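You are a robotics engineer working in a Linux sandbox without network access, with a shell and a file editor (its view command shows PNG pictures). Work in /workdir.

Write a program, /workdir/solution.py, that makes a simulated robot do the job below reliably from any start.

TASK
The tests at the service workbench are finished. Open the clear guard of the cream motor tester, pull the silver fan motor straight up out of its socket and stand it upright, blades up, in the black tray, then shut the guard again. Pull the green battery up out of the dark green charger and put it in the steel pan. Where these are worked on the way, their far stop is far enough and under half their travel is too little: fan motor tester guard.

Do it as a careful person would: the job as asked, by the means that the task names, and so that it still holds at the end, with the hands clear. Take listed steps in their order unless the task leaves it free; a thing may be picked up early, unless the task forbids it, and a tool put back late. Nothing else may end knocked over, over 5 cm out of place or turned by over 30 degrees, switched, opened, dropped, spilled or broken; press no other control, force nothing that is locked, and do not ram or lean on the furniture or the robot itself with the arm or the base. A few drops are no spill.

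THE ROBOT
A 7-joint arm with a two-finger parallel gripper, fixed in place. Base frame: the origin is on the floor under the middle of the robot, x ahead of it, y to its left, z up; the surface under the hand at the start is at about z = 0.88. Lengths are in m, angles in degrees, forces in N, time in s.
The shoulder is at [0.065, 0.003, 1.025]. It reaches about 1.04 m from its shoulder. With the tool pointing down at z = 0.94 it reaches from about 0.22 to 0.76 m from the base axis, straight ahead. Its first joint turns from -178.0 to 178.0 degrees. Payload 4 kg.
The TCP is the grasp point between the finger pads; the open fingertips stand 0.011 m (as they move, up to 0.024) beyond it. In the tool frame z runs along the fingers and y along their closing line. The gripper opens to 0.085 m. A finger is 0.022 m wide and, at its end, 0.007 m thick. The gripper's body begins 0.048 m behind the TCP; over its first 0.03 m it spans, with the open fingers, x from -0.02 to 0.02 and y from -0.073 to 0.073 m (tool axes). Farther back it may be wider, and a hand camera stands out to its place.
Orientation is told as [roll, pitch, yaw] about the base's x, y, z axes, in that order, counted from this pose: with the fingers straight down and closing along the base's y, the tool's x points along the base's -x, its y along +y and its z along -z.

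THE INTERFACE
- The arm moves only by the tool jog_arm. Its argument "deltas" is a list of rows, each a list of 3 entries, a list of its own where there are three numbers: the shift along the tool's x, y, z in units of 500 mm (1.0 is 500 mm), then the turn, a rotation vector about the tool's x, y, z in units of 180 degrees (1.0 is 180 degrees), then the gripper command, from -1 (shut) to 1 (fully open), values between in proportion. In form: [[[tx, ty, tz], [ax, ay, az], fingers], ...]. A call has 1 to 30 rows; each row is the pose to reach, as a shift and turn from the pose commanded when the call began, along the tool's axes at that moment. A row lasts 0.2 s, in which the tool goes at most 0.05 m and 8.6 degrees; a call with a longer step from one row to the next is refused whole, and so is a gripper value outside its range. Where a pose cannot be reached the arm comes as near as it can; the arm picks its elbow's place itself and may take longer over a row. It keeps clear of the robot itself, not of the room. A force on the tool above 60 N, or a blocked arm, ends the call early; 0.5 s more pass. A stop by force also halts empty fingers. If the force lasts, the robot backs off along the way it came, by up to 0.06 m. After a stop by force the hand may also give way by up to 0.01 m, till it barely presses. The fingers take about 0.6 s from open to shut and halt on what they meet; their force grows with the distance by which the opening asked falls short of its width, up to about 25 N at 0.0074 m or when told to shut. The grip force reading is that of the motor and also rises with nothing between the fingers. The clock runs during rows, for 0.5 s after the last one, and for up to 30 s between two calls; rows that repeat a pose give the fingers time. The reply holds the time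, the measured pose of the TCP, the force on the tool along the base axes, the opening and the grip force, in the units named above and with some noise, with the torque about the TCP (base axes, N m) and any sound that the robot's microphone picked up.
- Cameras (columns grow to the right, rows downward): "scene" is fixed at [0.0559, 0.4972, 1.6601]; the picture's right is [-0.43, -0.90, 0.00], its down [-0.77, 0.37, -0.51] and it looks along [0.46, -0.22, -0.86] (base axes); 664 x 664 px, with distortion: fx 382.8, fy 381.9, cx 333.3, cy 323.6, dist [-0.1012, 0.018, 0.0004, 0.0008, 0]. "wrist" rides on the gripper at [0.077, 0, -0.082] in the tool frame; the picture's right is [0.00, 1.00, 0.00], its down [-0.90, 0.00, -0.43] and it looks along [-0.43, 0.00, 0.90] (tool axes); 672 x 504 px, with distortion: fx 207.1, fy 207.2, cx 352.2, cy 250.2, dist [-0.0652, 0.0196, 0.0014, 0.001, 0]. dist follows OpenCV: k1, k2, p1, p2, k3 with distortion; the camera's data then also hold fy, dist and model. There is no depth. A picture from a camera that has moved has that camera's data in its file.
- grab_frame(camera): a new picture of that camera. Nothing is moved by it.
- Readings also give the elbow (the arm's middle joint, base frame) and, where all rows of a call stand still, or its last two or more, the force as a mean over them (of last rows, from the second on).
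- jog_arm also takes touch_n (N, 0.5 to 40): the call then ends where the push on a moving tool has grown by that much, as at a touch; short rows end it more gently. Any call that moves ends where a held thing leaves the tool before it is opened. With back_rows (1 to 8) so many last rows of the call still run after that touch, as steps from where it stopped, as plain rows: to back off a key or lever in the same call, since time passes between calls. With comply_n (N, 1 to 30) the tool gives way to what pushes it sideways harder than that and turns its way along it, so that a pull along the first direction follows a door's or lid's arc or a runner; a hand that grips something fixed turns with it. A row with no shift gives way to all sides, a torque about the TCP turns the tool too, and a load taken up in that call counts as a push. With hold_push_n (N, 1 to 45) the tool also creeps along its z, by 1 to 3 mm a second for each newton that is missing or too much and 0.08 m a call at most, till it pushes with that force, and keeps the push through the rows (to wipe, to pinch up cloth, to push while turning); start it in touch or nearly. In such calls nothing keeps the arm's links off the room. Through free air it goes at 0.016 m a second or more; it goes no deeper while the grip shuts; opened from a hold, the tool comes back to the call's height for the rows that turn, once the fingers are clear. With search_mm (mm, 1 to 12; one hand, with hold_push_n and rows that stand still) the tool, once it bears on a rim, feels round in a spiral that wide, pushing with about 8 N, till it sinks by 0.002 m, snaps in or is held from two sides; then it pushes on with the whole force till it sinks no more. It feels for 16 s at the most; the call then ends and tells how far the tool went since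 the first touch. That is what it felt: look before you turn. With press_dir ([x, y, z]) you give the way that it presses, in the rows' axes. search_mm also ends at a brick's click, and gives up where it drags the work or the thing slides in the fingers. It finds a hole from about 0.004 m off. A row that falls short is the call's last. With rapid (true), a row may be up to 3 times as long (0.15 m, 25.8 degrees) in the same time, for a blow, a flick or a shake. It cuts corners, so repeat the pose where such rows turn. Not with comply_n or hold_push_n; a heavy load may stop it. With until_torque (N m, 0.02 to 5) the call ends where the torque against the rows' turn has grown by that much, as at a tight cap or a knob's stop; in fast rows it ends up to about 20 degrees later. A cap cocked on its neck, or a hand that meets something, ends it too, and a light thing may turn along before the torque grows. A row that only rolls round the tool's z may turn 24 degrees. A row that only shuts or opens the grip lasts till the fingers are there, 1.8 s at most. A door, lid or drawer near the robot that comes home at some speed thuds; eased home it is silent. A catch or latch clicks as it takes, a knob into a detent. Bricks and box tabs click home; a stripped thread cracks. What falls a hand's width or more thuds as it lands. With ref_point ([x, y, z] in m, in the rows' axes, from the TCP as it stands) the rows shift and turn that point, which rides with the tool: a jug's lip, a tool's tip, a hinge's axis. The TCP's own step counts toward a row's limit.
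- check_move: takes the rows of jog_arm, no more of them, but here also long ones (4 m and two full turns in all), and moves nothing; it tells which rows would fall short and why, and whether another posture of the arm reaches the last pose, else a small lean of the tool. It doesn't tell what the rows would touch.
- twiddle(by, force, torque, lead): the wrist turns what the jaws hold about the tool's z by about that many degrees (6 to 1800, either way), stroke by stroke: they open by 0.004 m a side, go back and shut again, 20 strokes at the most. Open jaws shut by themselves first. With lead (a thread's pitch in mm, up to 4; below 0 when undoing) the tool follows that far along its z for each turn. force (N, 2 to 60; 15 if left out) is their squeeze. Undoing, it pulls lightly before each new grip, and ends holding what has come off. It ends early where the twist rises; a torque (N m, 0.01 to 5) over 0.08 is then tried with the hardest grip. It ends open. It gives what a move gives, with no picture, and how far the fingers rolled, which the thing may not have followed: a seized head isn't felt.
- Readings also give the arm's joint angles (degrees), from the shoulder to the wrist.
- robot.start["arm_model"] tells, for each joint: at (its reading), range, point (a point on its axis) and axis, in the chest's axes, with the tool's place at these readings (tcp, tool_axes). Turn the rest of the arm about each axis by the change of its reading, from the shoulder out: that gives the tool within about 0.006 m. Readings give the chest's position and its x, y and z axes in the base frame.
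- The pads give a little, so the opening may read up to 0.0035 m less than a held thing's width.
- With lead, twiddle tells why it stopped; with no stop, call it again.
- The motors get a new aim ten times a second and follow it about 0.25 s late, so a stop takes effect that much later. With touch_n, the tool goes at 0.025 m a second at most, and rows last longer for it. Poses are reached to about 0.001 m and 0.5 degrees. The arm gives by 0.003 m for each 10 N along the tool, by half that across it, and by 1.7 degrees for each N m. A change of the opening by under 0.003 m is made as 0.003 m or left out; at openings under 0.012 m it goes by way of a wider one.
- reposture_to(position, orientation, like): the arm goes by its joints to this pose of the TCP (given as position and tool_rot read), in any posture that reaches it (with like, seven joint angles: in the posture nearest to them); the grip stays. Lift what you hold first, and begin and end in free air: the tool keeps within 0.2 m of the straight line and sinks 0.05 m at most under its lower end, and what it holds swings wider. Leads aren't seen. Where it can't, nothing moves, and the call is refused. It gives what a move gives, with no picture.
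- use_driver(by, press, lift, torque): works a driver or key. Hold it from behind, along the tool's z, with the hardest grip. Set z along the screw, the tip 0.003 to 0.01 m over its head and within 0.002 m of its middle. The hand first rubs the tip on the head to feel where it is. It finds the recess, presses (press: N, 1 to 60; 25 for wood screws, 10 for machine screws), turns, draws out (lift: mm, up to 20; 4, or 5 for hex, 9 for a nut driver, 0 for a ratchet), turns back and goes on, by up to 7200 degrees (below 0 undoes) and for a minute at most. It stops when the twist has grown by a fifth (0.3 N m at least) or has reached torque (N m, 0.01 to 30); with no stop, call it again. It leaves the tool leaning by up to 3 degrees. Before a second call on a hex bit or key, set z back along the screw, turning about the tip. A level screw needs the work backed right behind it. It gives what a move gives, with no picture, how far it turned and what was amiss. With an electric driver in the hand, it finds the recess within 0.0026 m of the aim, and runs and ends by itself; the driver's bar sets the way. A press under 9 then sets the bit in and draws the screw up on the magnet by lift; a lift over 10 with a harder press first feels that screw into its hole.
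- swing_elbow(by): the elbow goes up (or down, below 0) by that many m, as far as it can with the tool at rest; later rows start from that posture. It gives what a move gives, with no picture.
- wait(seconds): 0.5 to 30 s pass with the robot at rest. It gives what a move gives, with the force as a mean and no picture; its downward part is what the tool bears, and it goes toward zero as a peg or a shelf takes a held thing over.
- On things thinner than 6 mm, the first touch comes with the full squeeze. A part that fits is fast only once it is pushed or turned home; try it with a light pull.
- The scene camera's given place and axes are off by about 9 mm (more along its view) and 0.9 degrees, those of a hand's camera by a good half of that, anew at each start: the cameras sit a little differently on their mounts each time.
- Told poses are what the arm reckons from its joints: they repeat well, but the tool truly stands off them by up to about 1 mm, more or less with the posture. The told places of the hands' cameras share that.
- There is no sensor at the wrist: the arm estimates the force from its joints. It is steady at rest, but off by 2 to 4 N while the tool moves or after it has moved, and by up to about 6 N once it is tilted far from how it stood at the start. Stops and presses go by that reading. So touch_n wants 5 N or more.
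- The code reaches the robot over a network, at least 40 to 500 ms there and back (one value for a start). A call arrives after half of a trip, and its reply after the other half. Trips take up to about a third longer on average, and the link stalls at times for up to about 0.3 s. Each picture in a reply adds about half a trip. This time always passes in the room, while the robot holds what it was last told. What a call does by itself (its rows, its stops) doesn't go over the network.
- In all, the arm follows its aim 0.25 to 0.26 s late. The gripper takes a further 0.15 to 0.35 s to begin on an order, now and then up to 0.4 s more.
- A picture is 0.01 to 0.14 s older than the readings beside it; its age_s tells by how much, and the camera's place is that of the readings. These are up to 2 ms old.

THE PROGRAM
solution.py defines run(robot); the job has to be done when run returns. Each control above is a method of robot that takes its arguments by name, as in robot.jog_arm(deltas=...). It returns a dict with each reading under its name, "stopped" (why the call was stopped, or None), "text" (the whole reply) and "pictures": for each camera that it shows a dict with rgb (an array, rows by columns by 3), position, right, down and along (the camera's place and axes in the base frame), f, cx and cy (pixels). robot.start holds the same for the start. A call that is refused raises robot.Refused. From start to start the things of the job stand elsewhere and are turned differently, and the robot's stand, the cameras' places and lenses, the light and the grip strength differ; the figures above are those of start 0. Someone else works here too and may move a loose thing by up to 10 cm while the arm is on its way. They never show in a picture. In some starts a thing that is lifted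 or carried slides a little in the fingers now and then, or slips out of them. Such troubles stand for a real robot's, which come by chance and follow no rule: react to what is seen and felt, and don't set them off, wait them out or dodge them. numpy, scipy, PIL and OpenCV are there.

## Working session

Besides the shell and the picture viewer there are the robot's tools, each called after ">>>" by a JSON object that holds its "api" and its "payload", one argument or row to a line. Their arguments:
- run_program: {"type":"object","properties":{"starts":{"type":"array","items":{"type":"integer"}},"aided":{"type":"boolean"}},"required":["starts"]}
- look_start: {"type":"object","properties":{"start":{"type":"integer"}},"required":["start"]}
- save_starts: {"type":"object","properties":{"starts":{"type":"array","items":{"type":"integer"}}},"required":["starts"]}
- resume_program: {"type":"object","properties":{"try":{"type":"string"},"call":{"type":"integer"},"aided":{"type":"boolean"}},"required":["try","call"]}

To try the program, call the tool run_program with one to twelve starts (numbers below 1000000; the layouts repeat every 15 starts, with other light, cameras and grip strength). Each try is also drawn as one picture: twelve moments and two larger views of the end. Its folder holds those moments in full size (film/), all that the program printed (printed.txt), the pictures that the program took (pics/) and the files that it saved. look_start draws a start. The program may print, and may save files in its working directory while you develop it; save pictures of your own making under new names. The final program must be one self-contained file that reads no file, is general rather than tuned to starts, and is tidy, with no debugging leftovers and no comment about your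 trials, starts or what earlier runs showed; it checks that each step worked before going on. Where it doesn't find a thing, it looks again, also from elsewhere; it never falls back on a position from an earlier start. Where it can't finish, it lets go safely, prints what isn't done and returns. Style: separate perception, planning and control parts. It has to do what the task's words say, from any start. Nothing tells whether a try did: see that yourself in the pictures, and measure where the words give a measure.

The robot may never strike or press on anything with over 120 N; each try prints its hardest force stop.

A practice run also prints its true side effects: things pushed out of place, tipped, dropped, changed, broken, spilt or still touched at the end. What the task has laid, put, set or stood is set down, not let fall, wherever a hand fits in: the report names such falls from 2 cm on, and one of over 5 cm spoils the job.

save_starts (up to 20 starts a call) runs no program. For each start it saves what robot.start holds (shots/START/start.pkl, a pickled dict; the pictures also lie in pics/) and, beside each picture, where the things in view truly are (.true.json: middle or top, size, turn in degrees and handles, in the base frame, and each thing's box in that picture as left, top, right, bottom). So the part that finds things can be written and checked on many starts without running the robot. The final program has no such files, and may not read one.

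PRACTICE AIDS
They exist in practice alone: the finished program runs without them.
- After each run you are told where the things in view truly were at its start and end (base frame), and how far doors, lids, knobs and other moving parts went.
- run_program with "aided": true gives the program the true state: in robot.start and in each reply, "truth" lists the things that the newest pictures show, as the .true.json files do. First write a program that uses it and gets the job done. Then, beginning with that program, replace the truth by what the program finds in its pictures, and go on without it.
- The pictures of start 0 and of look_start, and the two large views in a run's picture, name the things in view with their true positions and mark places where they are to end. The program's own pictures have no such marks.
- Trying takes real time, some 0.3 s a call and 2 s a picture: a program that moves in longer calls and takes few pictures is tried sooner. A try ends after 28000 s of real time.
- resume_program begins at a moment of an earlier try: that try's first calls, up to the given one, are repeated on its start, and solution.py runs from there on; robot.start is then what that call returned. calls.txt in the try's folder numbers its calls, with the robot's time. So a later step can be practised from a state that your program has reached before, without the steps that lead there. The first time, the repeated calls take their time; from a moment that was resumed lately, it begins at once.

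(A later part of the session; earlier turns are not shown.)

>>> {"api": "run_program", "payload": {
  "starts": [41,42,43,44,45,46,47,48,49,50]
}}

```text
start 41: the program ran to its end; ended at 233 s after 111 calls; force stops 0; side effects: none; picture: runs/042_start41/film.png
truly, at the start (base frame, m): fan motor tester guard middle [0.52, 0.46, 1.0], turned to -0.0 degrees (shut 0.0, open 95.0); fan motor middle [0.525, 0.46, 0.959], turned -90.0 degrees; tray top [0.233, 0.48, 0.884], turned -86.0 degrees; tool battery middle [0.65, 0.105, 0.94], turned -90.0 degrees; red pan top [0.262, 0.115, 0.884], turned -172.0 degrees; battery charger power switch middle [0.605, -0.045, 0.921], turned to -7.0 degrees (shut -7.0, open 7.0); logger reader read key middle [0.435, -0.365, 0.924], slid to -0.0 (shut 0.0, open 0.003); temperature logger middle [0.265, -0.152, 0.891], turned -87.0 degrees; temperature logger middle [0.265, -0.092, 0.891], turned -87.0 degrees; temperature logger middle [0.265, -0.212, 0.891], turned -85.0 degrees; temperature logger middle [0.265, -0.272, 0.891], turned -92.0 degrees; logger reader print key middle [0.435, -0.418, 0.924], slid to -0.0 (shut 0.0, open 0.003); logger reader power switch middle [0.435, -0.47, 0.926], turned to -7.0 degrees (shut -7.0, open 7.0); drip pan middle [0.262, 0.115, 0.907], turned -172.0 degrees
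truly, at the end (base frame, m): fan motor tester guard middle [0.52, 0.46, 1.0], turned to -0.0 degrees (shut 0.0, open 95.0); fan motor middle [0.237, 0.475, 0.913], turned -88.0 degrees; tray top [0.233, 0.48, 0.884], turned -86.0 degrees; tool battery middle [0.261, 0.117, 0.909], turned 180.0 degrees; red pan top [0.262, 0.115, 0.884], turned -172.0 degrees; drip pan middle [0.262, 0.115, 0.907], turned -172.0 degrees; temperature logger middle [0.265, -0.092, 0.891], turned -87.0 degrees; fan motor tester power switch middle [0.355, 0.36, 0.936], turned to -7.0 degrees (shut -7.0, open 7.0); temperature logger middle [0.265, -0.152, 0.891], turned -87.0 degrees; fan motor tester test key middle [0.355, 0.42, 0.934], slid to -0.0 (shut 0.0, open 0.003); fan motor blades middle [0.237, 0.475, 0.95], turned to -26.8 degrees (shut 0.0, open 360.0); temperature logger middle [0.265, -0.212, 0.891], turned -85.0 degrees; deli tray middle [0.233, 0.48, 0.9], turned -86.0 degrees; temperature logger middle [0.265, -0.272, 0.891], turned -92.0 degrees
truly, parts that move: fan motor tester guard turns from 0 (shut) to 95 (open) degrees: -0 at the start, -0 to 95 on the way, -0 at the end; battery charger power switch turns from -7 (shut) to 7 (open) degrees: -7 at the start, -7 to -7 on the way, -7 at the end; logger reader read key slides from 0 (shut) to 3 (open) mm: -0 at the start, -0 to -0 on the way, -0 at the end; logger reader print key slides from 0 (shut) to 3 (open) mm: -0 at the start, -0 to -0 on the way, -0 at the end; logger reader power switch turns from -7 (shut) to 7 (open) degrees: -7 at the start, -7 to -7 on the way, -7 at the end; fan motor tester power switch turns from -7 (shut) to 7 (open) degrees: -7 at the start, -7 to -7 on the way, -7 at the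 end; fan motor blades turns from 0 (shut) to 360 (open) degrees: 0 at the start, -26.8 to 0 on the way, -26.8 at the end; fan motor tester test key slides from 0 (shut) to 3 (open) mm: -0 at the start, -0 to -0 on the way, -0 at the end
The job is done.

start 42: the program ran to its end; ended at 229 s after 114 calls; force stops 0; side effects: none; picture: runs/042_start42/film.png
truly, at the start (base frame, m): fan motor tester guard middle [0.41, -0.47, 1.0], turned to -0.0 degrees (shut 0.0, open 95.0); fan motor middle [0.41, -0.475, 0.959], turned -180.0 degrees; tray top [0.446, -0.186, 0.884], turned 1.0 degrees; tool battery middle [0.055, -0.6, 0.94], turned -180.0 degrees; red pan top [0.066, -0.35, 0.884], turned -173.0 degrees; deli tray middle [0.446, -0.186, 0.9], turned 1.0 degrees; fan motor tester test key middle [0.37, -0.305, 0.934], slid to -0.0 (shut 0.0, open 0.003); fan motor tester power switch middle [0.31, -0.305, 0.936], turned to -7.0 degrees (shut -7.0, open 7.0)
truly, at the end (base frame, m): fan motor tester guard middle [0.41, -0.47, 1.0], turned to -0.0 degrees (shut 0.0, open 95.0); fan motor middle [0.44, -0.19, 0.913], turned 179.0 degrees; tool battery middle [0.067, -0.35, 0.909], turned 180.0 degrees; red pan top [0.066, -0.35, 0.884], turned -173.0 degrees; battery charger power switch middle [-0.095, -0.555, 0.921], turned to -7.0 degrees (shut -7.0, open 7.0); drip pan middle [0.066, -0.35, 0.907], turned -173.0 degrees; temperature logger middle [-0.143, -0.215, 0.891], turned -177.0 degrees; temperature logger middle [-0.203, -0.215, 0.891], turned -177.0 degrees; temperature logger middle [-0.263, -0.215, 0.891], turned -175.0 degrees; temperature logger middle [-0.323, -0.215, 0.891], turned 178.0 degrees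; logger reader read key middle [-0.415, -0.385, 0.924], slid to -0.0 (shut 0.0, open 0.003); fan motor tester power switch middle [0.31, -0.305, 0.936], turned to -7.0 degrees (shut -7.0, open 7.0); logger reader print key middle [-0.468, -0.385, 0.924], slid to -0.0 (shut 0.0, open 0.003)
truly, parts that move: fan motor tester guard turns from 0 (shut) to 95 (open) degrees: -0 at the start, -0 to 95 on the way, -0 at the end; fan motor tester test key slides from 0 (shut) to 3 (open) mm: -0 at the start, -0 to -0 on the way, -0 at the end; fan motor tester power switch turns from -7 (shut) to 7 (open) degrees: -7 at the start, -7 to -7 on the way, -7 at the end; fan motor blades turns from 0 (shut) to 360 (open) degrees: 0 at the start, -23.7 to 0.5 on the way, -23.7 at the end; flaring tool screw turns from 0 (shut) to 720 (open) degrees: 0 at the start, 0 to 0 on the way, 0 at the end; battery charger power switch turns from -7 (shut) to 7 (open) degrees: -7 at the start, -7 to -7 on the way, -7 at the end; flaring tool clamp turns from 0 (shut) to 110 (open) degrees: -0 at the start, -0 to -0 on the way, -0 at the end; flaring tool wing nut turns from 0 (shut) to 180 (open) degrees: 0 at the start, 0 to 0 on the way, 0 at the end
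The job is done.

start 43: the program ran to its end; ended at 251 s after 115 calls; force stops 0; side effects: none; picture: runs/042_start43/film.png
truly, at the start (base frame, m): fan motor tester guard middle [0.57, 0.46, 1.0], turned to -0.0 degrees (shut 0.0, open 95.0); fan motor middle [0.575, 0.46, 0.959], turned -90.0 degrees; tray top [0.267, 0.394, 0.884], turned 7.0 degrees; tool battery middle [0.7, 0.105, 0.94], turned -90.0 degrees; red pan top [0.447, 0.171, 0.884], turned 70.0 degrees; temperature logger middle [0.315, -0.085, 0.891], turned -87.0 degrees; drip pan middle [0.447, 0.171, 0.907], turned 70.0 degrees; temperature logger middle [0.315, -0.145, 0.891], turned -87.0 degrees; temperature logger middle [0.315, -0.205, 0.891], turned -85.0 degrees; battery charger power switch middle [0.655, -0.045, 0.921], turned to -7.0 degrees (shut -7.0, open 7.0); temperature logger middle [0.315, -0.265, 0.891], turned -92.0 degrees; fan motor tester power switch middle [0.405, 0.36, 0.936], turned to -7.0 degrees (shut -7.0, open 7.0); fan motor tester test key middle [0.405, 0.42, 0.934], slid to -0.0 (shut 0.0, open 0.003); deli tray middle [0.267, 0.394, 0.9], turned 7.0 degrees
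truly, at the end (base frame, m): fan motor tester guard middle [0.57, 0.46, 1.0], turned to -0.0 degrees (shut 0.0, open 95.0); fan motor middle [0.262, 0.391, 0.913], turned 27.0 degrees; tool battery middle [0.448, 0.172, 0.909], turned -90.0 degrees; red pan top [0.447, 0.171, 0.884], turned 70.0 degrees; fan motor tester power switch middle [0.405, 0.36, 0.936], turned to -7.0 degrees (shut -7.0, open 7.0); fan motor tester test key middle [0.405, 0.42, 0.934], slid to -0.0 (shut 0.0, open 0.003); drip pan middle [0.447, 0.171, 0.907], turned 70.0 degrees; fan motor blades middle [0.262, 0.391, 0.95], turned to 23.6 degrees (shut 0.0, open 360.0); deli tray middle [0.267, 0.394, 0.9], turned 7.0 degrees; battery charger power switch middle [0.655, -0.045, 0.921], turned to -7.0 degrees (shut -7.0, open 7.0); temperature logger middle [0.315, -0.085, 0.891], turned -87.0 degrees
truly, parts that move: fan motor tester guard turns from 0 (shut) to 95 (open) degrees: -0 at the start, -0 to 95 on the way, -0 at the end; battery charger power switch turns from -7 (shut) to 7 (open) degrees: -7 at the start, -7 to -7 on the way, -7 at the end; fan motor tester power switch turns from -7 (shut) to 7 (open) degrees: -7 at the start, -7 to -7 on the way, -7 at the end; fan motor tester test key slides from 0 (shut) to 3 (open) mm: -0 at the start, -0 to -0 on the way, -0 at the end; fan motor blades turns from 0 (shut) to 360 (open) degrees: 0 at the start, -0.9 to 23.6 on the way, 23.6 at the end; flaring tool screw turns from 0 (shut) to 720 (open) degrees: 0 at the start, 0 to 0 on the way, 0 at the end
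The job is done.

start 44: the program ran to its end; ended at 252 s after 109 calls; force stops 0; side effects: none; picture: runs/042_start44/film.png
truly, at the start (base frame, m): fan motor tester guard middle [0.52, 0.36, 1.0], turned to -0.0 degrees (shut 0.0, open 95.0); fan motor middle [0.525, 0.36, 0.959], turned -90.0 degrees; tray top [0.237, 0.187, 0.884], turned -164.0 degrees; tool battery middle [0.65, 0.005, 0.94], turned -90.0 degrees; red pan top [0.4, -0.134, 0.884], turned -116.0 degrees; drip pan middle [0.4, -0.134, 0.907], turned -116.0 degrees; battery charger power switch middle [0.605, -0.145, 0.921], turned to -7.0 degrees (shut -7.0, open 7.0); deli tray middle [0.237, 0.187, 0.9], turned -164.0 degrees; fan motor tester power switch middle [0.355, 0.26, 0.936], turned to -7.0 degrees (shut -7.0, open 7.0); fan motor tester test key middle [0.355, 0.32, 0.934], slid to -0.0 (shut 0.0, open 0.003); temperature logger middle [0.265, -0.367, 0.891], turned -87.0 degrees; fan motor blades middle [0.525, 0.36, 0.996], turned to 0.0 degrees (shut 0.0, open 360.0)
truly, at the end (base frame, m): fan motor tester guard middle [0.52, 0.36, 1.0], turned to -0.0 degrees (shut 0.0, open 95.0); fan motor middle [0.239, 0.193, 0.913], turned -154.0 degrees; tray top [0.237, 0.188, 0.884], turned -165.0 degrees; tool battery middle [0.402, -0.134, 0.909], turned -90.0 degrees; red pan top [0.4, -0.134, 0.884], turned -116.0 degrees; drip pan middle [0.4, -0.134, 0.907], turned -116.0 degrees; battery charger power switch middle [0.605, -0.145, 0.921], turned to -7.0 degrees (shut -7.0, open 7.0); fan motor tester power switch middle [0.355, 0.26, 0.936], turned to -7.0 degrees (shut -7.0, open 7.0); fan motor blades middle [0.239, 0.193, 0.95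], turned to 28.9 degrees (shut 0.0, open 360.0); deli tray middle [0.237, 0.188, 0.9], turned -165.0 degrees; fan motor tester test key middle [0.355, 0.32, 0.934], slid to -0.0 (shut 0.0, open 0.003); temperature logger middle [0.265, -0.367, 0.891], turned -87.0 degrees
truly, parts that move: fan motor tester guard turns from 0 (shut) to 95 (open) degrees: -0 at the start, -0 to 95 on the way, -0 at the end; battery charger power switch turns from -7 (shut) to 7 (open) degrees: -7 at the start, -7 to -7 on the way, -7 at the end; fan motor tester power switch turns from -7 (shut) to 7 (open) degrees: -7 at the start, -7 to -7 on the way, -7 at the end; fan motor tester test key slides from 0 (shut) to 3 (open) mm: -0 at the start, -0 to -0 on the way, -0 at the end; fan motor blades turns from 0 (shut) to 360 (open) degrees: 0 at the start, 0 to 28.9 on the way, 28.9 at the end; flaring tool screw turns from 0 (shut) to 720 (open) degrees: 0 at the start, 0 to 0 on the way, 0 at the end; logger reader read key slides from 0 (shut) to 3 (open) mm: -0 at the start, -0 to -0 on the way, -0 at the end; logger reader print key slides from 0 (shut) to 3 (open) mm: -0 at the start, -0 to -0 on the way, -0 at the end
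The job is done.

start 45: the program ran to its end; ended at 304 s after 153 calls; force stops 0; side effects: none; picture: runs/042_start45/film.png
truly, at the start (base frame, m): fan motor tester guard middle [0.57, 0.51, 1.0], turned to -0.0 degrees (shut 0.0, open 95.0); fan motor middle [0.575, 0.51, 0.959], turned -90.0 degrees; tray top [0.29, 0.352, 0.884], turned -90.0 degrees; tool battery middle [0.7, 0.155, 0.94], turned -90.0 degrees; red pan top [0.303, 0.131, 0.884], turned -94.0 degrees; drip pan middle [0.303, 0.131, 0.907], turned -94.0 degrees; temperature logger middle [0.315, -0.118, 0.891], turned -87.0 degrees; temperature logger middle [0.315, -0.178, 0.891], turned -87.0 degrees; battery charger power switch middle [0.655, 0.005, 0.921], turned to -7.0 degrees (shut -7.0, open 7.0); temperature logger middle [0.315, -0.238, 0.891], turned -85.0 degrees; deli tray middle [0.29, 0.352, 0.9], turned -90.0 degrees; fan motor tester power switch middle [0.405, 0.41, 0.936], turned to -7.0 degrees (shut -7.0, open 7.0); temperature logger middle [0.315, -0.298, 0.891], turned -92.0 degrees; logger reader read key middle [0.485, -0.315, 0.924], slid to -0.0 (shut 0.0, open 0.003)
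truly, at the end (base frame, m): fan motor tester guard middle [0.57, 0.51, 1.0], turned to -0.0 degrees (shut 0.0, open 95.0); fan motor middle [0.296, 0.346, 0.913], turned -91.0 degrees; tool battery middle [0.303, 0.132, 0.909], turned -116.0 degrees; red pan top [0.303, 0.131, 0.884], turned -95.0 degrees; drip pan middle [0.303, 0.131, 0.907], turned -95.0 degrees; temperature logger middle [0.315, -0.118, 0.891], turned -87.0 degrees; temperature logger middle [0.315, -0.178, 0.891], turned -87.0 degrees; fan motor blades middle [0.296, 0.346, 0.95], turned to -19.8 degrees (shut 0.0, open 360.0); deli tray middle [0.29, 0.352, 0.9], turned -90.0 degrees; temperature logger middle [0.315, -0.238, 0.891], turned -85.0 degrees; temperature logger middle [0.315, -0.298, 0.891], turned -92.0 degrees; fan motor tester power switch middle [0.405, 0.41, 0.936], turned to -7.0 degrees (shut -7.0, open 7.0)
truly, parts that move: fan motor tester guard turns from 0 (shut) to 95 (open) degrees: -0 at the start, -0 to 95 on the way, -0 at the end; battery charger power switch turns from -7 (shut) to 7 (open) degrees: -7 at the start, -7 to -7 on the way, -7 at the end; fan motor tester power switch turns from -7 (shut) to 7 (open) degrees: -7 at the start, -7 to -7 on the way, -7 at the end; logger reader read key slides from 0 (shut) to 3 (open) mm: -0 at the start, -0 to -0 on the way, -0 at the end; fan motor tester test key slides from 0 (shut) to 3 (open) mm: -0 at the start, -0 to -0 on the way, -0 at the end; fan motor blades turns from 0 (shut) to 360 (open) degrees: 0 at the start, -19.8 to 0.8 on the way, -19.8 at the end; flaring tool screw turns from 0 (shut) to 720 (open) degrees: 0 at the start, 0 to 0 on the way, 0 at the end; flaring tool clamp turns from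 0 (shut) to 110 (open) degrees: -0 at the start, -0 to -0 on the way, -0 at the end
Looking again, because it slipped out of the fingers.
The job is done.

start 46: the program ran to its end; ended at 459 s after 218 calls; force stops 0; side effects: none; picture: runs/042_start46/film.png
truly, at the start (base frame, m): fan motor tester guard middle [0.46, -0.47, 1.0], turned to -0.0 degrees (shut 0.0, open 95.0); fan motor middle [0.46, -0.475, 0.959], turned -180.0 degrees; tray top [0.382, -0.161, 0.884], turned 103.0 degrees; tool battery middle [0.105, -0.6, 0.94], turned -180.0 degrees; red pan top [0.079, -0.285, 0.884], turned 161.0 degrees; deli tray middle [0.382, -0.161, 0.9], turned 103.0 degrees; fan motor tester power switch middle [0.36, -0.305, 0.936], turned to -7.0 degrees (shut -7.0, open 7.0); fan motor tester test key middle [0.42, -0.305, 0.934], slid to -0.0 (shut 0.0, open 0.003)
truly, at the end (base frame, m): fan motor tester guard middle [0.46, -0.47, 1.0], turned to -0.0 degrees (shut 0.0, open 95.0); fan motor middle [0.379, -0.168, 0.913], turned -59.0 degrees; tool battery middle [0.08, -0.285, 0.909], turned 180.0 degrees; red pan top [0.079, -0.285, 0.884], turned 161.0 degrees; drip pan middle [0.079, -0.285, 0.907], turned 161.0 degrees; temperature logger middle [-0.104, -0.215, 0.891], turned -177.0 degrees; battery charger power switch middle [-0.045, -0.555, 0.921], turned to -7.0 degrees (shut -7.0, open 7.0); temperature logger middle [-0.164, -0.215, 0.891], turned -177.0 degrees; temperature logger middle [-0.224, -0.215, 0.891], turned -175.0 degrees; temperature logger middle [-0.284, -0.215, 0.891], turned 178.0 degrees; logger reader read key middle [-0.365, -0.385, 0.924], slid to -0.0 (shut 0.0, open 0.003);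 logger reader print key middle [-0.418, -0.385, 0.924], slid to -0.0 (shut 0.0, open 0.003); fan motor tester power switch middle [0.36, -0.305, 0.936], turned to -7.0 degrees (shut -7.0, open 7.0)
truly, parts that move: fan motor tester guard turns from 0 (shut) to 95 (open) degrees: -0 at the start, -0 to 95 on the way, -0 at the end; fan motor tester power switch turns from -7 (shut) to 7 (open) degrees: -7 at the start, -7 to -7 on the way, -7 at the end; fan motor tester test key slides from 0 (shut) to 3 (open) mm: -0 at the start, -0 to -0 on the way, -0 at the end; fan motor blades turns from 0 (shut) to 360 (open) degrees: 0 at the start, -32.1 to 9.2 on the way, -32.1 at the end; flaring tool screw turns from 0 (shut) to 720 (open) degrees: 0 at the start, 0 to 0 on the way, 0 at the end; battery charger power switch turns from -7 (shut) to 7 (open) degrees: -7 at the start, -7 to -7 on the way, -7 at the end; logger reader read key slides from 0 (shut) to 3 (open) mm: -0 at the start, -0 to -0 on the way, -0 at the end; logger reader print key slides from 0 (shut) to 3 (open) mm: -0 at the start, -0 to -0 on the way, -0 at the end
Looking again, because the motor had to be put down for a new grip.
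Looking again, because it slipped out of the fingers.
The job is done.

start 47: the program ran to its end; ended at 223 s after 116 calls; force stops 0; side effects: none; picture: runs/042_start47/film.png
truly, at the start (base frame, m): fan motor tester guard middle [0.46, -0.47, 1.0], turned to -0.0 degrees (shut 0.0, open 95.0); fan motor middle [0.46, -0.475, 0.959], turned -180.0 degrees; tray top [0.294, -0.179, 0.884], turned 106.0 degrees; tool battery middle [0.105, -0.6, 0.94], turned -180.0 degrees; red pan top [0.054, -0.337, 0.884], turned 149.0 degrees; deli tray middle [0.294, -0.179, 0.9], turned 106.0 degrees; fan motor tester power switch middle [0.36, -0.305, 0.936], turned to -7.0 degrees (shut -7.0, open 7.0); fan motor tester test key middle [0.42, -0.305, 0.934], slid to -0.0 (shut 0.0, open 0.003)
truly, at the end (base frame, m): fan motor tester guard middle [0.46, -0.47, 1.0], turned to -0.0 degrees (shut 0.0, open 95.0); fan motor middle [0.285, -0.182, 0.913], turned 122.0 degrees; tray top [0.292, -0.18, 0.884], turned 106.0 degrees; tool battery middle [0.053, -0.339, 0.909], turned 180.0 degrees; red pan top [0.054, -0.337, 0.884], turned 149.0 degrees; drip pan middle [0.054, -0.337, 0.907], turned 149.0 degrees; temperature logger middle [-0.167, -0.215, 0.891], turned -177.0 degrees; temperature logger middle [-0.227, -0.215, 0.891], turned -177.0 degrees; battery charger power switch middle [-0.045, -0.555, 0.921], turned to -7.0 degrees (shut -7.0, open 7.0); temperature logger middle [-0.287, -0.215, 0.891], turned -175.0 degrees; logger reader read key middle [-0.365, -0.385, 0.924], slid to -0.0 (shut 0.0, open 0.003); temperature logger middle [-0.347, -0.215, 0.891], turned 178.0 degrees; fan motor blades middle [0.285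, -0.182, 0.95], turned to -2.9 degrees (shut 0.0, open 360.0); deli tray middle [0.292, -0.18, 0.9], turned 106.0 degrees
truly, parts that move: fan motor tester guard turns from 0 (shut) to 95 (open) degrees: -0 at the start, -0 to 95 on the way, -0 at the end; fan motor tester power switch turns from -7 (shut) to 7 (open) degrees: -7 at the start, -7 to -7 on the way, -7 at the end; fan motor tester test key slides from 0 (shut) to 3 (open) mm: -0 at the start, -0 to -0 on the way, -0 at the end; fan motor blades turns from 0 (shut) to 360 (open) degrees: 0 at the start, -2.9 to 2 on the way, -2.9 at the end; flaring tool screw turns from 0 (shut) to 720 (open) degrees: 0 at the start, 0 to 0 on the way, 0 at the end; battery charger power switch turns from -7 (shut) to 7 (open) degrees: -7 at the start, -7 to -7 on the way, -7 at the end; logger reader read key slides from 0 (shut) to 3 (open) mm: -0 at the start, -0 to -0 on the way, -0 at the end; flaring tool clamp turns from 0 (shut) to 110 (open) degrees: -0 at the start, -0 to -0 on the way, -0 at the end
The job is done.

start 48: the program ran to its end; ended at 230 s after 108 calls; force stops 0; side effects: none; picture: runs/042_start48/film.png
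truly, at the start (base frame, m): fan motor tester guard middle [0.57, 0.46, 1.0], turned to -0.0 degrees (shut 0.0, open 95.0); fan motor middle [0.575, 0.46, 0.959], turned -90.0 degrees; tray top [0.294, 0.554, 0.884], turned 99.0 degrees; tool battery middle [0.7, 0.105, 0.94], turned -90.0 degrees; red pan top [0.446, 0.11, 0.884], turned 172.0 degrees; drip pan middle [0.446, 0.11, 0.907], turned 172.0 degrees; temperature logger middle [0.315, -0.103, 0.891], turned -87.0 degrees; temperature logger middle [0.315, -0.163, 0.891], turned -87.0 degrees; temperature logger middle [0.315, -0.223, 0.891], turned -85.0 degrees; battery charger power switch middle [0.655, -0.045, 0.921], turned to -7.0 degrees (shut -7.0, open 7.0); fan motor tester power switch middle [0.405, 0.36, 0.936], turned to -7.0 degrees (shut -7.0, open 7.0); temperature logger middle [0.315, -0.283, 0.891], turned -92.0 degrees; fan motor tester test key middle [0.405, 0.42, 0.934], slid to -0.0 (shut 0.0, open 0.003)
truly, at the end (base frame, m): fan motor tester guard middle [0.57, 0.46, 1.0], turned to -0.0 degrees (shut 0.0, open 95.0); fan motor middle [0.294, 0.56, 0.913], turned -76.0 degrees; tool battery middle [0.445, 0.11, 0.909], turned -90.0 degrees; red pan top [0.446, 0.11, 0.884], turned 172.0 degrees; fan motor tester power switch middle [0.405, 0.36, 0.936], turned to -7.0 degrees (shut -7.0, open 7.0); drip pan middle [0.446, 0.11, 0.907], turned 172.0 degrees; fan motor tester test key middle [0.405, 0.42, 0.934], slid to -0.0 (shut 0.0, open 0.003); fan motor blades middle [0.294, 0.56, 0.95], turned to 21.1 degrees (shut 0.0, open 360.0); deli tray middle [0.291, 0.555, 0.9], turned 99.0 degrees; battery charger power switch middle [0.655, -0.045, 0.921], turned to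 -7.0 degrees (shut -7.0, open 7.0); temperature logger middle [0.315, -0.103, 0.891], turned -87.0 degrees
truly, parts that move: fan motor tester guard turns from 0 (shut) to 95 (open) degrees: -0 at the start, -0 to 95 on the way, -0 at the end; battery charger power switch turns from -7 (shut) to 7 (open) degrees: -7 at the start, -7 to -7 on the way, -7 at the end; fan motor tester power switch turns from -7 (shut) to 7 (open) degrees: -7 at the start, -7 to -7 on the way, -7 at the end; fan motor tester test key slides from 0 (shut) to 3 (open) mm: -0 at the start, -0 to -0 on the way, -0 at the end; fan motor blades turns from 0 (shut) to 360 (open) degrees: 0 at the start, -1.8 to 21.1 on the way, 21.1 at the end; flaring tool screw turns from 0 (shut) to 720 (open) degrees: 0 at the start, 0 to 0 on the way, 0 at the end; flaring tool clamp turns from 0 (shut) to 110 (open) degrees: -0 at the start, -0 to -0 on the way, -0 at the end; flaring tool wing nut collar slides from 0 (shut) to 8 (open) mm: 0 at the start, 0 to 0 on the way, 0 at the end
The job is done.

start 49: the program ran to its end; ended at 228 s after 120 calls; force stops 0; side effects: none; picture: runs/042_start49/film.png
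truly, at the start (base frame, m): fan motor tester guard middle [0.51, -0.47, 1.0], turned to -0.0 degrees (shut 0.0, open 95.0); fan motor middle [0.51, -0.475, 0.959], turned -180.0 degrees; tray top [0.36, -0.205, 0.884], turned 14.0 degrees; tool battery middle [0.155, -0.6, 0.94], turned -180.0 degrees; red pan top [0.088, -0.301, 0.884], turned -159.0 degrees; deli tray middle [0.36, -0.205, 0.9], turned 14.0 degrees; fan motor tester test key middle [0.47, -0.305, 0.934], slid to -0.0 (shut 0.0, open 0.003); fan motor tester power switch middle [0.41, -0.305, 0.936], turned to -7.0 degrees (shut -7.0, open 7.0)
truly, at the end (base frame, m): fan motor tester guard middle [0.51, -0.47, 1.0], turned to -0.0 degrees (shut 0.0, open 95.0); fan motor middle [0.368, -0.203, 0.913], turned -178.0 degrees; tray top [0.361, -0.206, 0.884], turned 13.0 degrees; tool battery middle [0.089, -0.302, 0.909], turned 135.0 degrees; red pan top [0.088, -0.301, 0.884], turned -159.0 degrees; drip pan middle [0.088, -0.301, 0.907], turned -159.0 degrees; temperature logger middle [-0.15, -0.165, 0.891], turned -177.0 degrees; temperature logger middle [-0.21, -0.165, 0.891], turned -177.0 degrees; temperature logger middle [-0.27, -0.165, 0.891], turned -175.0 degrees; fan motor blades middle [0.368, -0.203, 0.95], turned to 24.6 degrees (shut 0.0, open 360.0); deli tray middle [0.361, -0.206, 0.9], turned 13.0 degrees; temperature logger middle [-0.33, -0.165, 0.891], turned 178.0 degrees; battery charger power switch middle [0.005, -0.555, 0.921], turned to -7.0 degrees (shut -7.0, open 7.0); logger reader read key middle [-0.315, -0.385, 0.924], slid to -0.0 (shut 0.0, open 0.003); fan motor tester power switch middle [0.41, -0.305, 0.936], turned to -7.0 degrees (shut -7.0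, open 7.0)
truly, parts that move: fan motor tester guard turns from 0 (shut) to 95 (open) degrees: -0 at the start, -0 to 95 on the way, -0 at the end; fan motor tester test key slides from 0 (shut) to 3 (open) mm: -0 at the start, -0 to -0 on the way, -0 at the end; fan motor tester power switch turns from -7 (shut) to 7 (open) degrees: -7 at the start, -7 to -7 on the way, -7 at the end; fan motor blades turns from 0 (shut) to 360 (open) degrees: 0 at the start, 0 to 24.6 on the way, 24.6 at the end; flaring tool screw turns from 0 (shut) to 720 (open) degrees: 0 at the start, 0 to 0 on the way, 0 at the end; battery charger power switch turns from -7 (shut) to 7 (open) degrees: -7 at the start, -7 to -7 on the way, -7 at the end; logger reader read key slides from 0 (shut) to 3 (open) mm: -0 at the start, -0 to -0 on the way, -0 at the end; logger reader print key slides from 0 (shut) to 3 (open) mm: -0 at the start, -0 to -0 on the way, -0 at the end
The job is done.

start 50: the program ran to its end; ended at 213 s after 108 calls; force stops 0; side effects: none; picture: runs/042_start50/film.png
truly, at the start (base frame, m): fan motor tester guard middle [0.52, 0.46, 1.0], turned to -0.0 degrees (shut 0.0, open 95.0); fan motor middle [0.525, 0.46, 0.959], turned -90.0 degrees; tray top [0.203, 0.432, 0.884], turned 102.0 degrees; tool battery middle [0.65, 0.105, 0.94], turned -90.0 degrees; red pan top [0.336, 0.167, 0.884], turned -23.0 degrees; battery charger power switch middle [0.605, -0.045, 0.921], turned to -7.0 degrees (shut -7.0, open 7.0); drip pan middle [0.336, 0.167, 0.907], turned -23.0 degrees; temperature logger middle [0.265, -0.083, 0.891], turned -87.0 degrees; fan motor tester power switch middle [0.355, 0.36, 0.936], turned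 to -7.0 degrees (shut -7.0, open 7.0); temperature logger middle [0.265, -0.143, 0.891], turned -87.0 degrees; fan motor blades middle [0.525, 0.46, 0.996], turned to 0.0 degrees (shut 0.0, open 360.0); fan motor tester test key middle [0.355, 0.42, 0.934], slid to -0.0 (shut 0.0, open 0.003); temperature logger middle [0.265, -0.203, 0.891], turned -85.0 degrees
truly, at the end (base frame, m): fan motor tester guard middle [0.52, 0.46, 1.0], turned to -0.0 degrees (shut 0.0, open 95.0); fan motor middle [0.196, 0.426, 0.913], turned -75.0 degrees; tool battery middle [0.336, 0.168, 0.909], turned -90.0 degrees; red pan top [0.336, 0.167, 0.884], turned -23.0 degrees; fan motor tester power switch middle [0.355, 0.36, 0.936], turned to -7.0 degrees (shut -7.0, open 7.0); fan motor blades middle [0.196, 0.426, 0.95], turned to -34.3 degrees (shut 0.0, open 360.0); fan motor tester test key middle [0.355, 0.42, 0.934], slid to -0.0 (shut 0.0, open 0.003); drip pan middle [0.336, 0.167, 0.907], turned -23.0 degrees; deli tray middle [0.205, 0.433, 0.9], turned 105.0 degrees; temperature logger middle [0.265, -0.083, 0.891], turned -87.0 degrees
truly, parts that move: fan motor tester guard turns from 0 (shut) to 95 (open) degrees: -0 at the start, -0 to 95 on the way, -0 at the end; battery charger power switch turns from -7 (shut) to 7 (open) degrees: -7 at the start, -7 to -7 on the way, -7 at the end; fan motor tester power switch turns from -7 (shut) to 7 (open) degrees: -7 at the start, -7 to -7 on the way, -7 at the end; fan motor blades turns from 0 (shut) to 360 (open) degrees: 0 at the start, -34.3 to 0 on the way, -34.3 at the end; fan motor tester test key slides from 0 (shut) to 3 (open) mm: -0 at the start, -0 to -0 on the way, -0 at the end; flaring tool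 screw turns from 0 (shut) to 720 (open) degrees: 0 at the start, 0 to 0 on the way, 0 at the end; flaring tool clamp turns from 0 (shut) to 110 (open) degrees: -0 at the start, -0 to -0 on the way, -0 at the end
The job is done.
```

```bash
cd /workdir && ls runs/042_start45/film runs/042_start45/pics | grep -v json | tr '\n' ' '; echo; ls runs/042_start46/pics | grep -c png; cd dev; python w.py 6 0.33 042_start45:10,11,12,13,14,15,16,17,18,19,20,21,22,23,24,25,26,27 042_start46:10,11,12,13,14,15,20,21,22,23,24,25,26,27,28,31,34,36
```

```text
runs/042_start45/film: 00_0s.png 01_20s.png 02_39s.png 03_63s.png 04_80s.png 05_97s.png 06_116s.png 07_141s.png 08_171s.png 09_214s.png 10_260s.png 11_304s.png  runs/042_start45/pics: 000_scene.png 000_wrist.png 005_wrist.png 009_wrist.png 013_wrist.png 017_wrist.png 021_wrist.png 024_wrist.png 030_wrist.png 044_wrist.png 048_wrist.png 059_wrist.png 067_wrist.png 071_wrist.png 080_wrist.png 083_wrist.png 088_wrist.png 102_wrist.png 107_wrist.png 110_wrist.png 116_wrist.png 129_wrist.png 133_wrist.png 137_wrist.png 141_wrist.png 147_wrist.png 155_wrist.png 159_wrist.png 165_wrist.png 173_wrist.png 183_wrist.png 187_wrist.png 
47
```

View /workdir/dev/v.png

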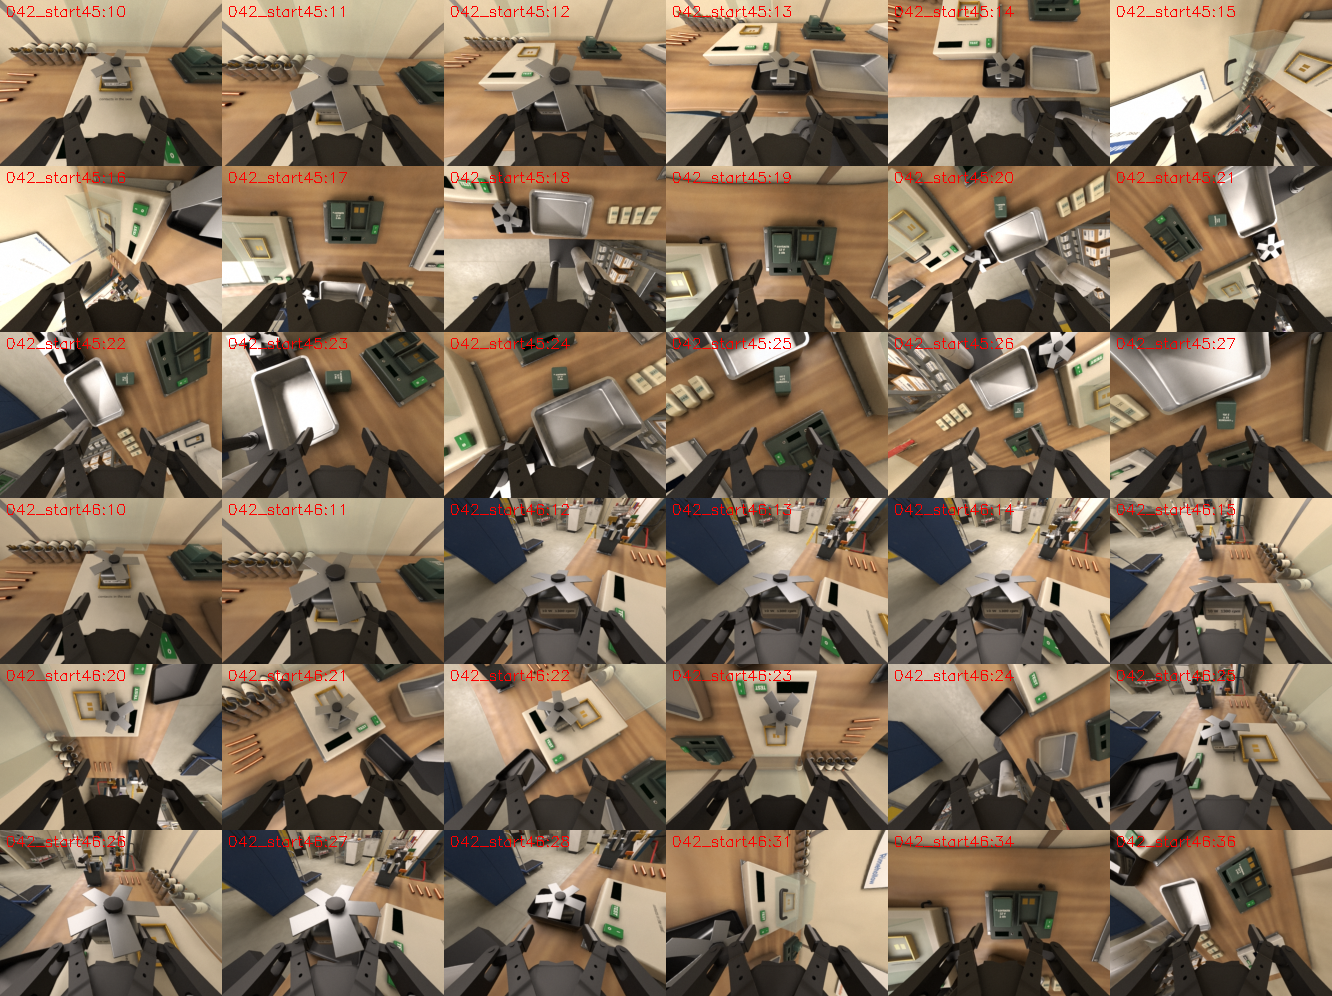

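```bash
cd /workdir && python - <<'E'
import cv2,glob,numpy as np
ims=[]
fs=[(str(s),sorted(glob.glob(f'runs/042_start{s}/film/11_*'))[0]) for s in range(41,51)]
p=[f for f in sorted(glob.glob('runs/042_start46/pics/*.png')) if '/000' not in f]
fs+=[('46 slip',p[38]),('46 slip',p[39])]
for n,f in fs:
    im=cv2.imread(f);h,w=im.shape[:2];k=min(480/w,360/h);im=cv2.resize(im,None,fx=k,fy=k,interpolation=cv2.INTER_AREA)
    o=np.zeros((360,480,3),np.uint8);o[:im.shape[0],:im.shape[1]]=im;cv2.putText(o,n,(5,350),0,.7,(0,0,255),2);ims.append(o)
cv2.imwrite('dev/ends.png',np.vstack([np.hstack(ims[i:i+3]) for i in range(0,12,3)]))
E
cp solution.py dev/solution_final_10of10.py; md5sum solution.py
```

```text
2281299ac6d133a14107254efa1fee47  solution.py
```

View /workdir/dev/ends.png

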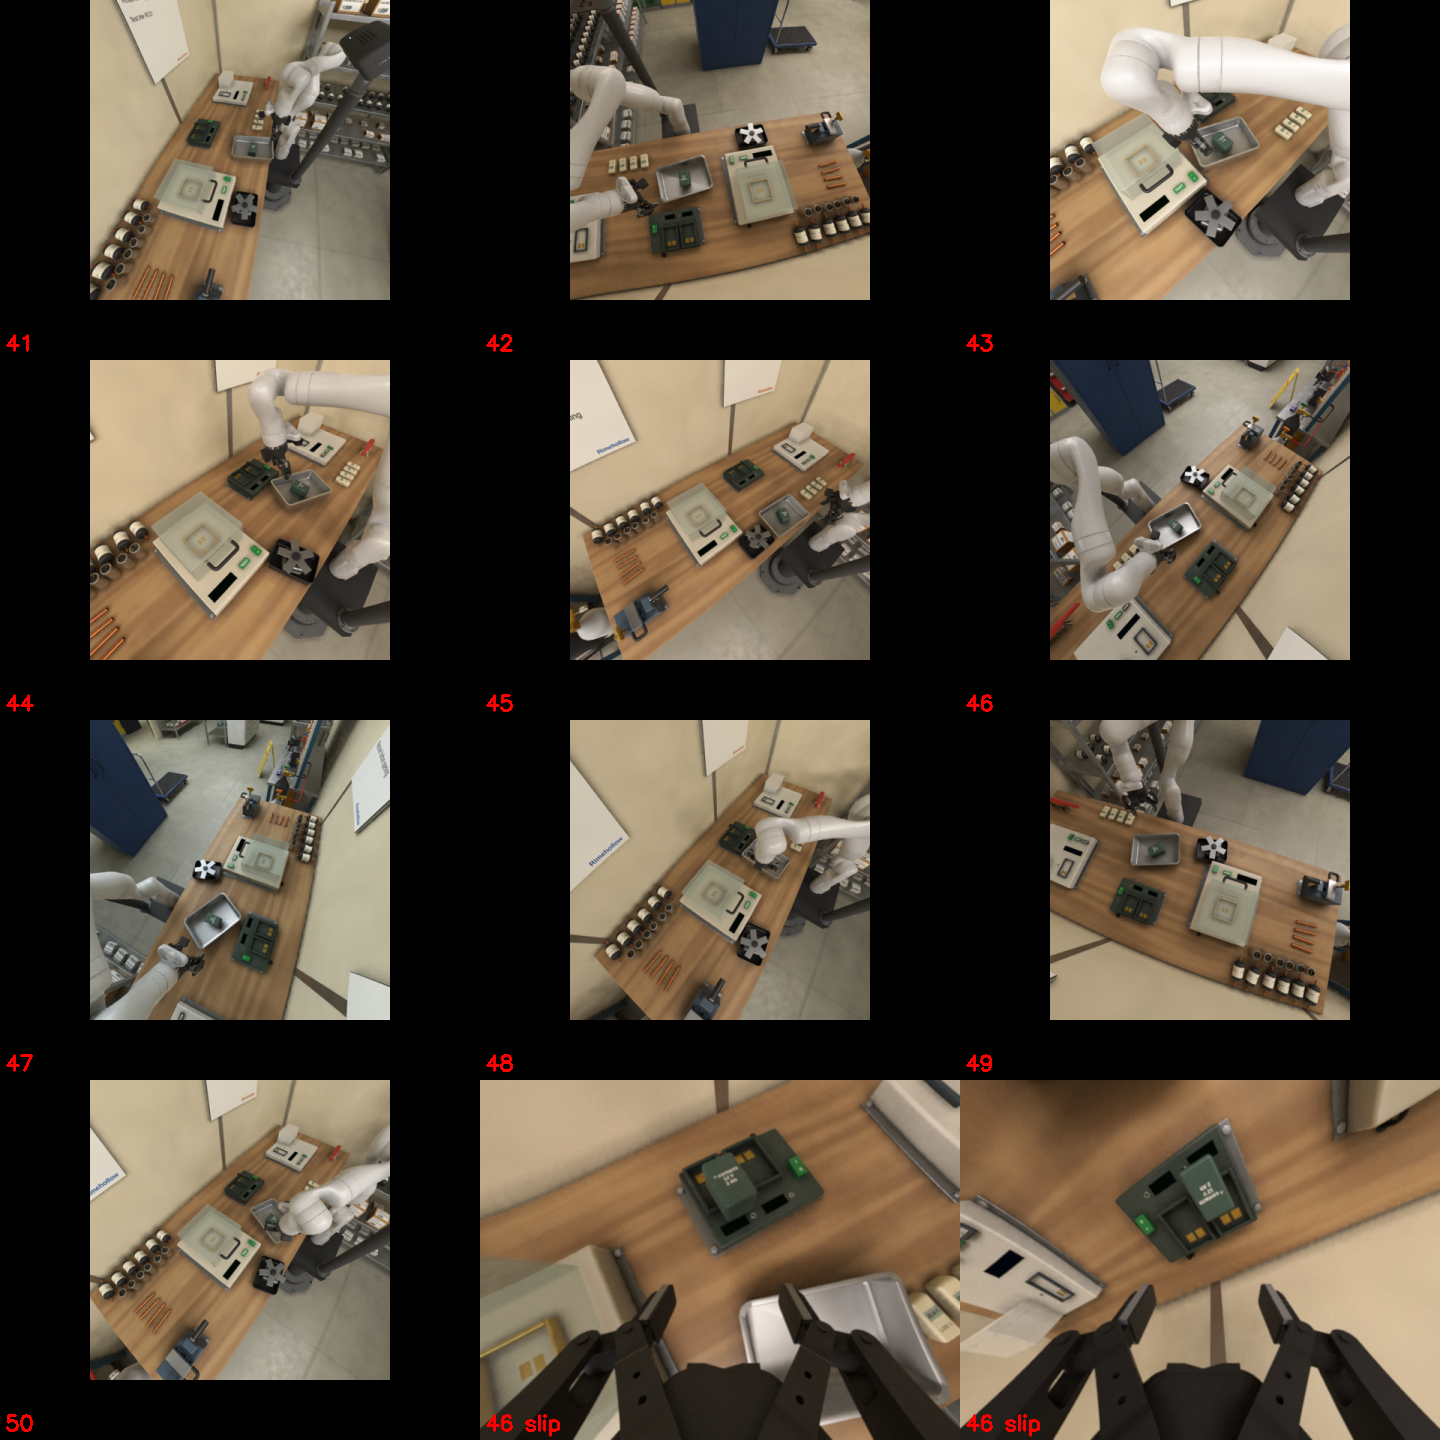

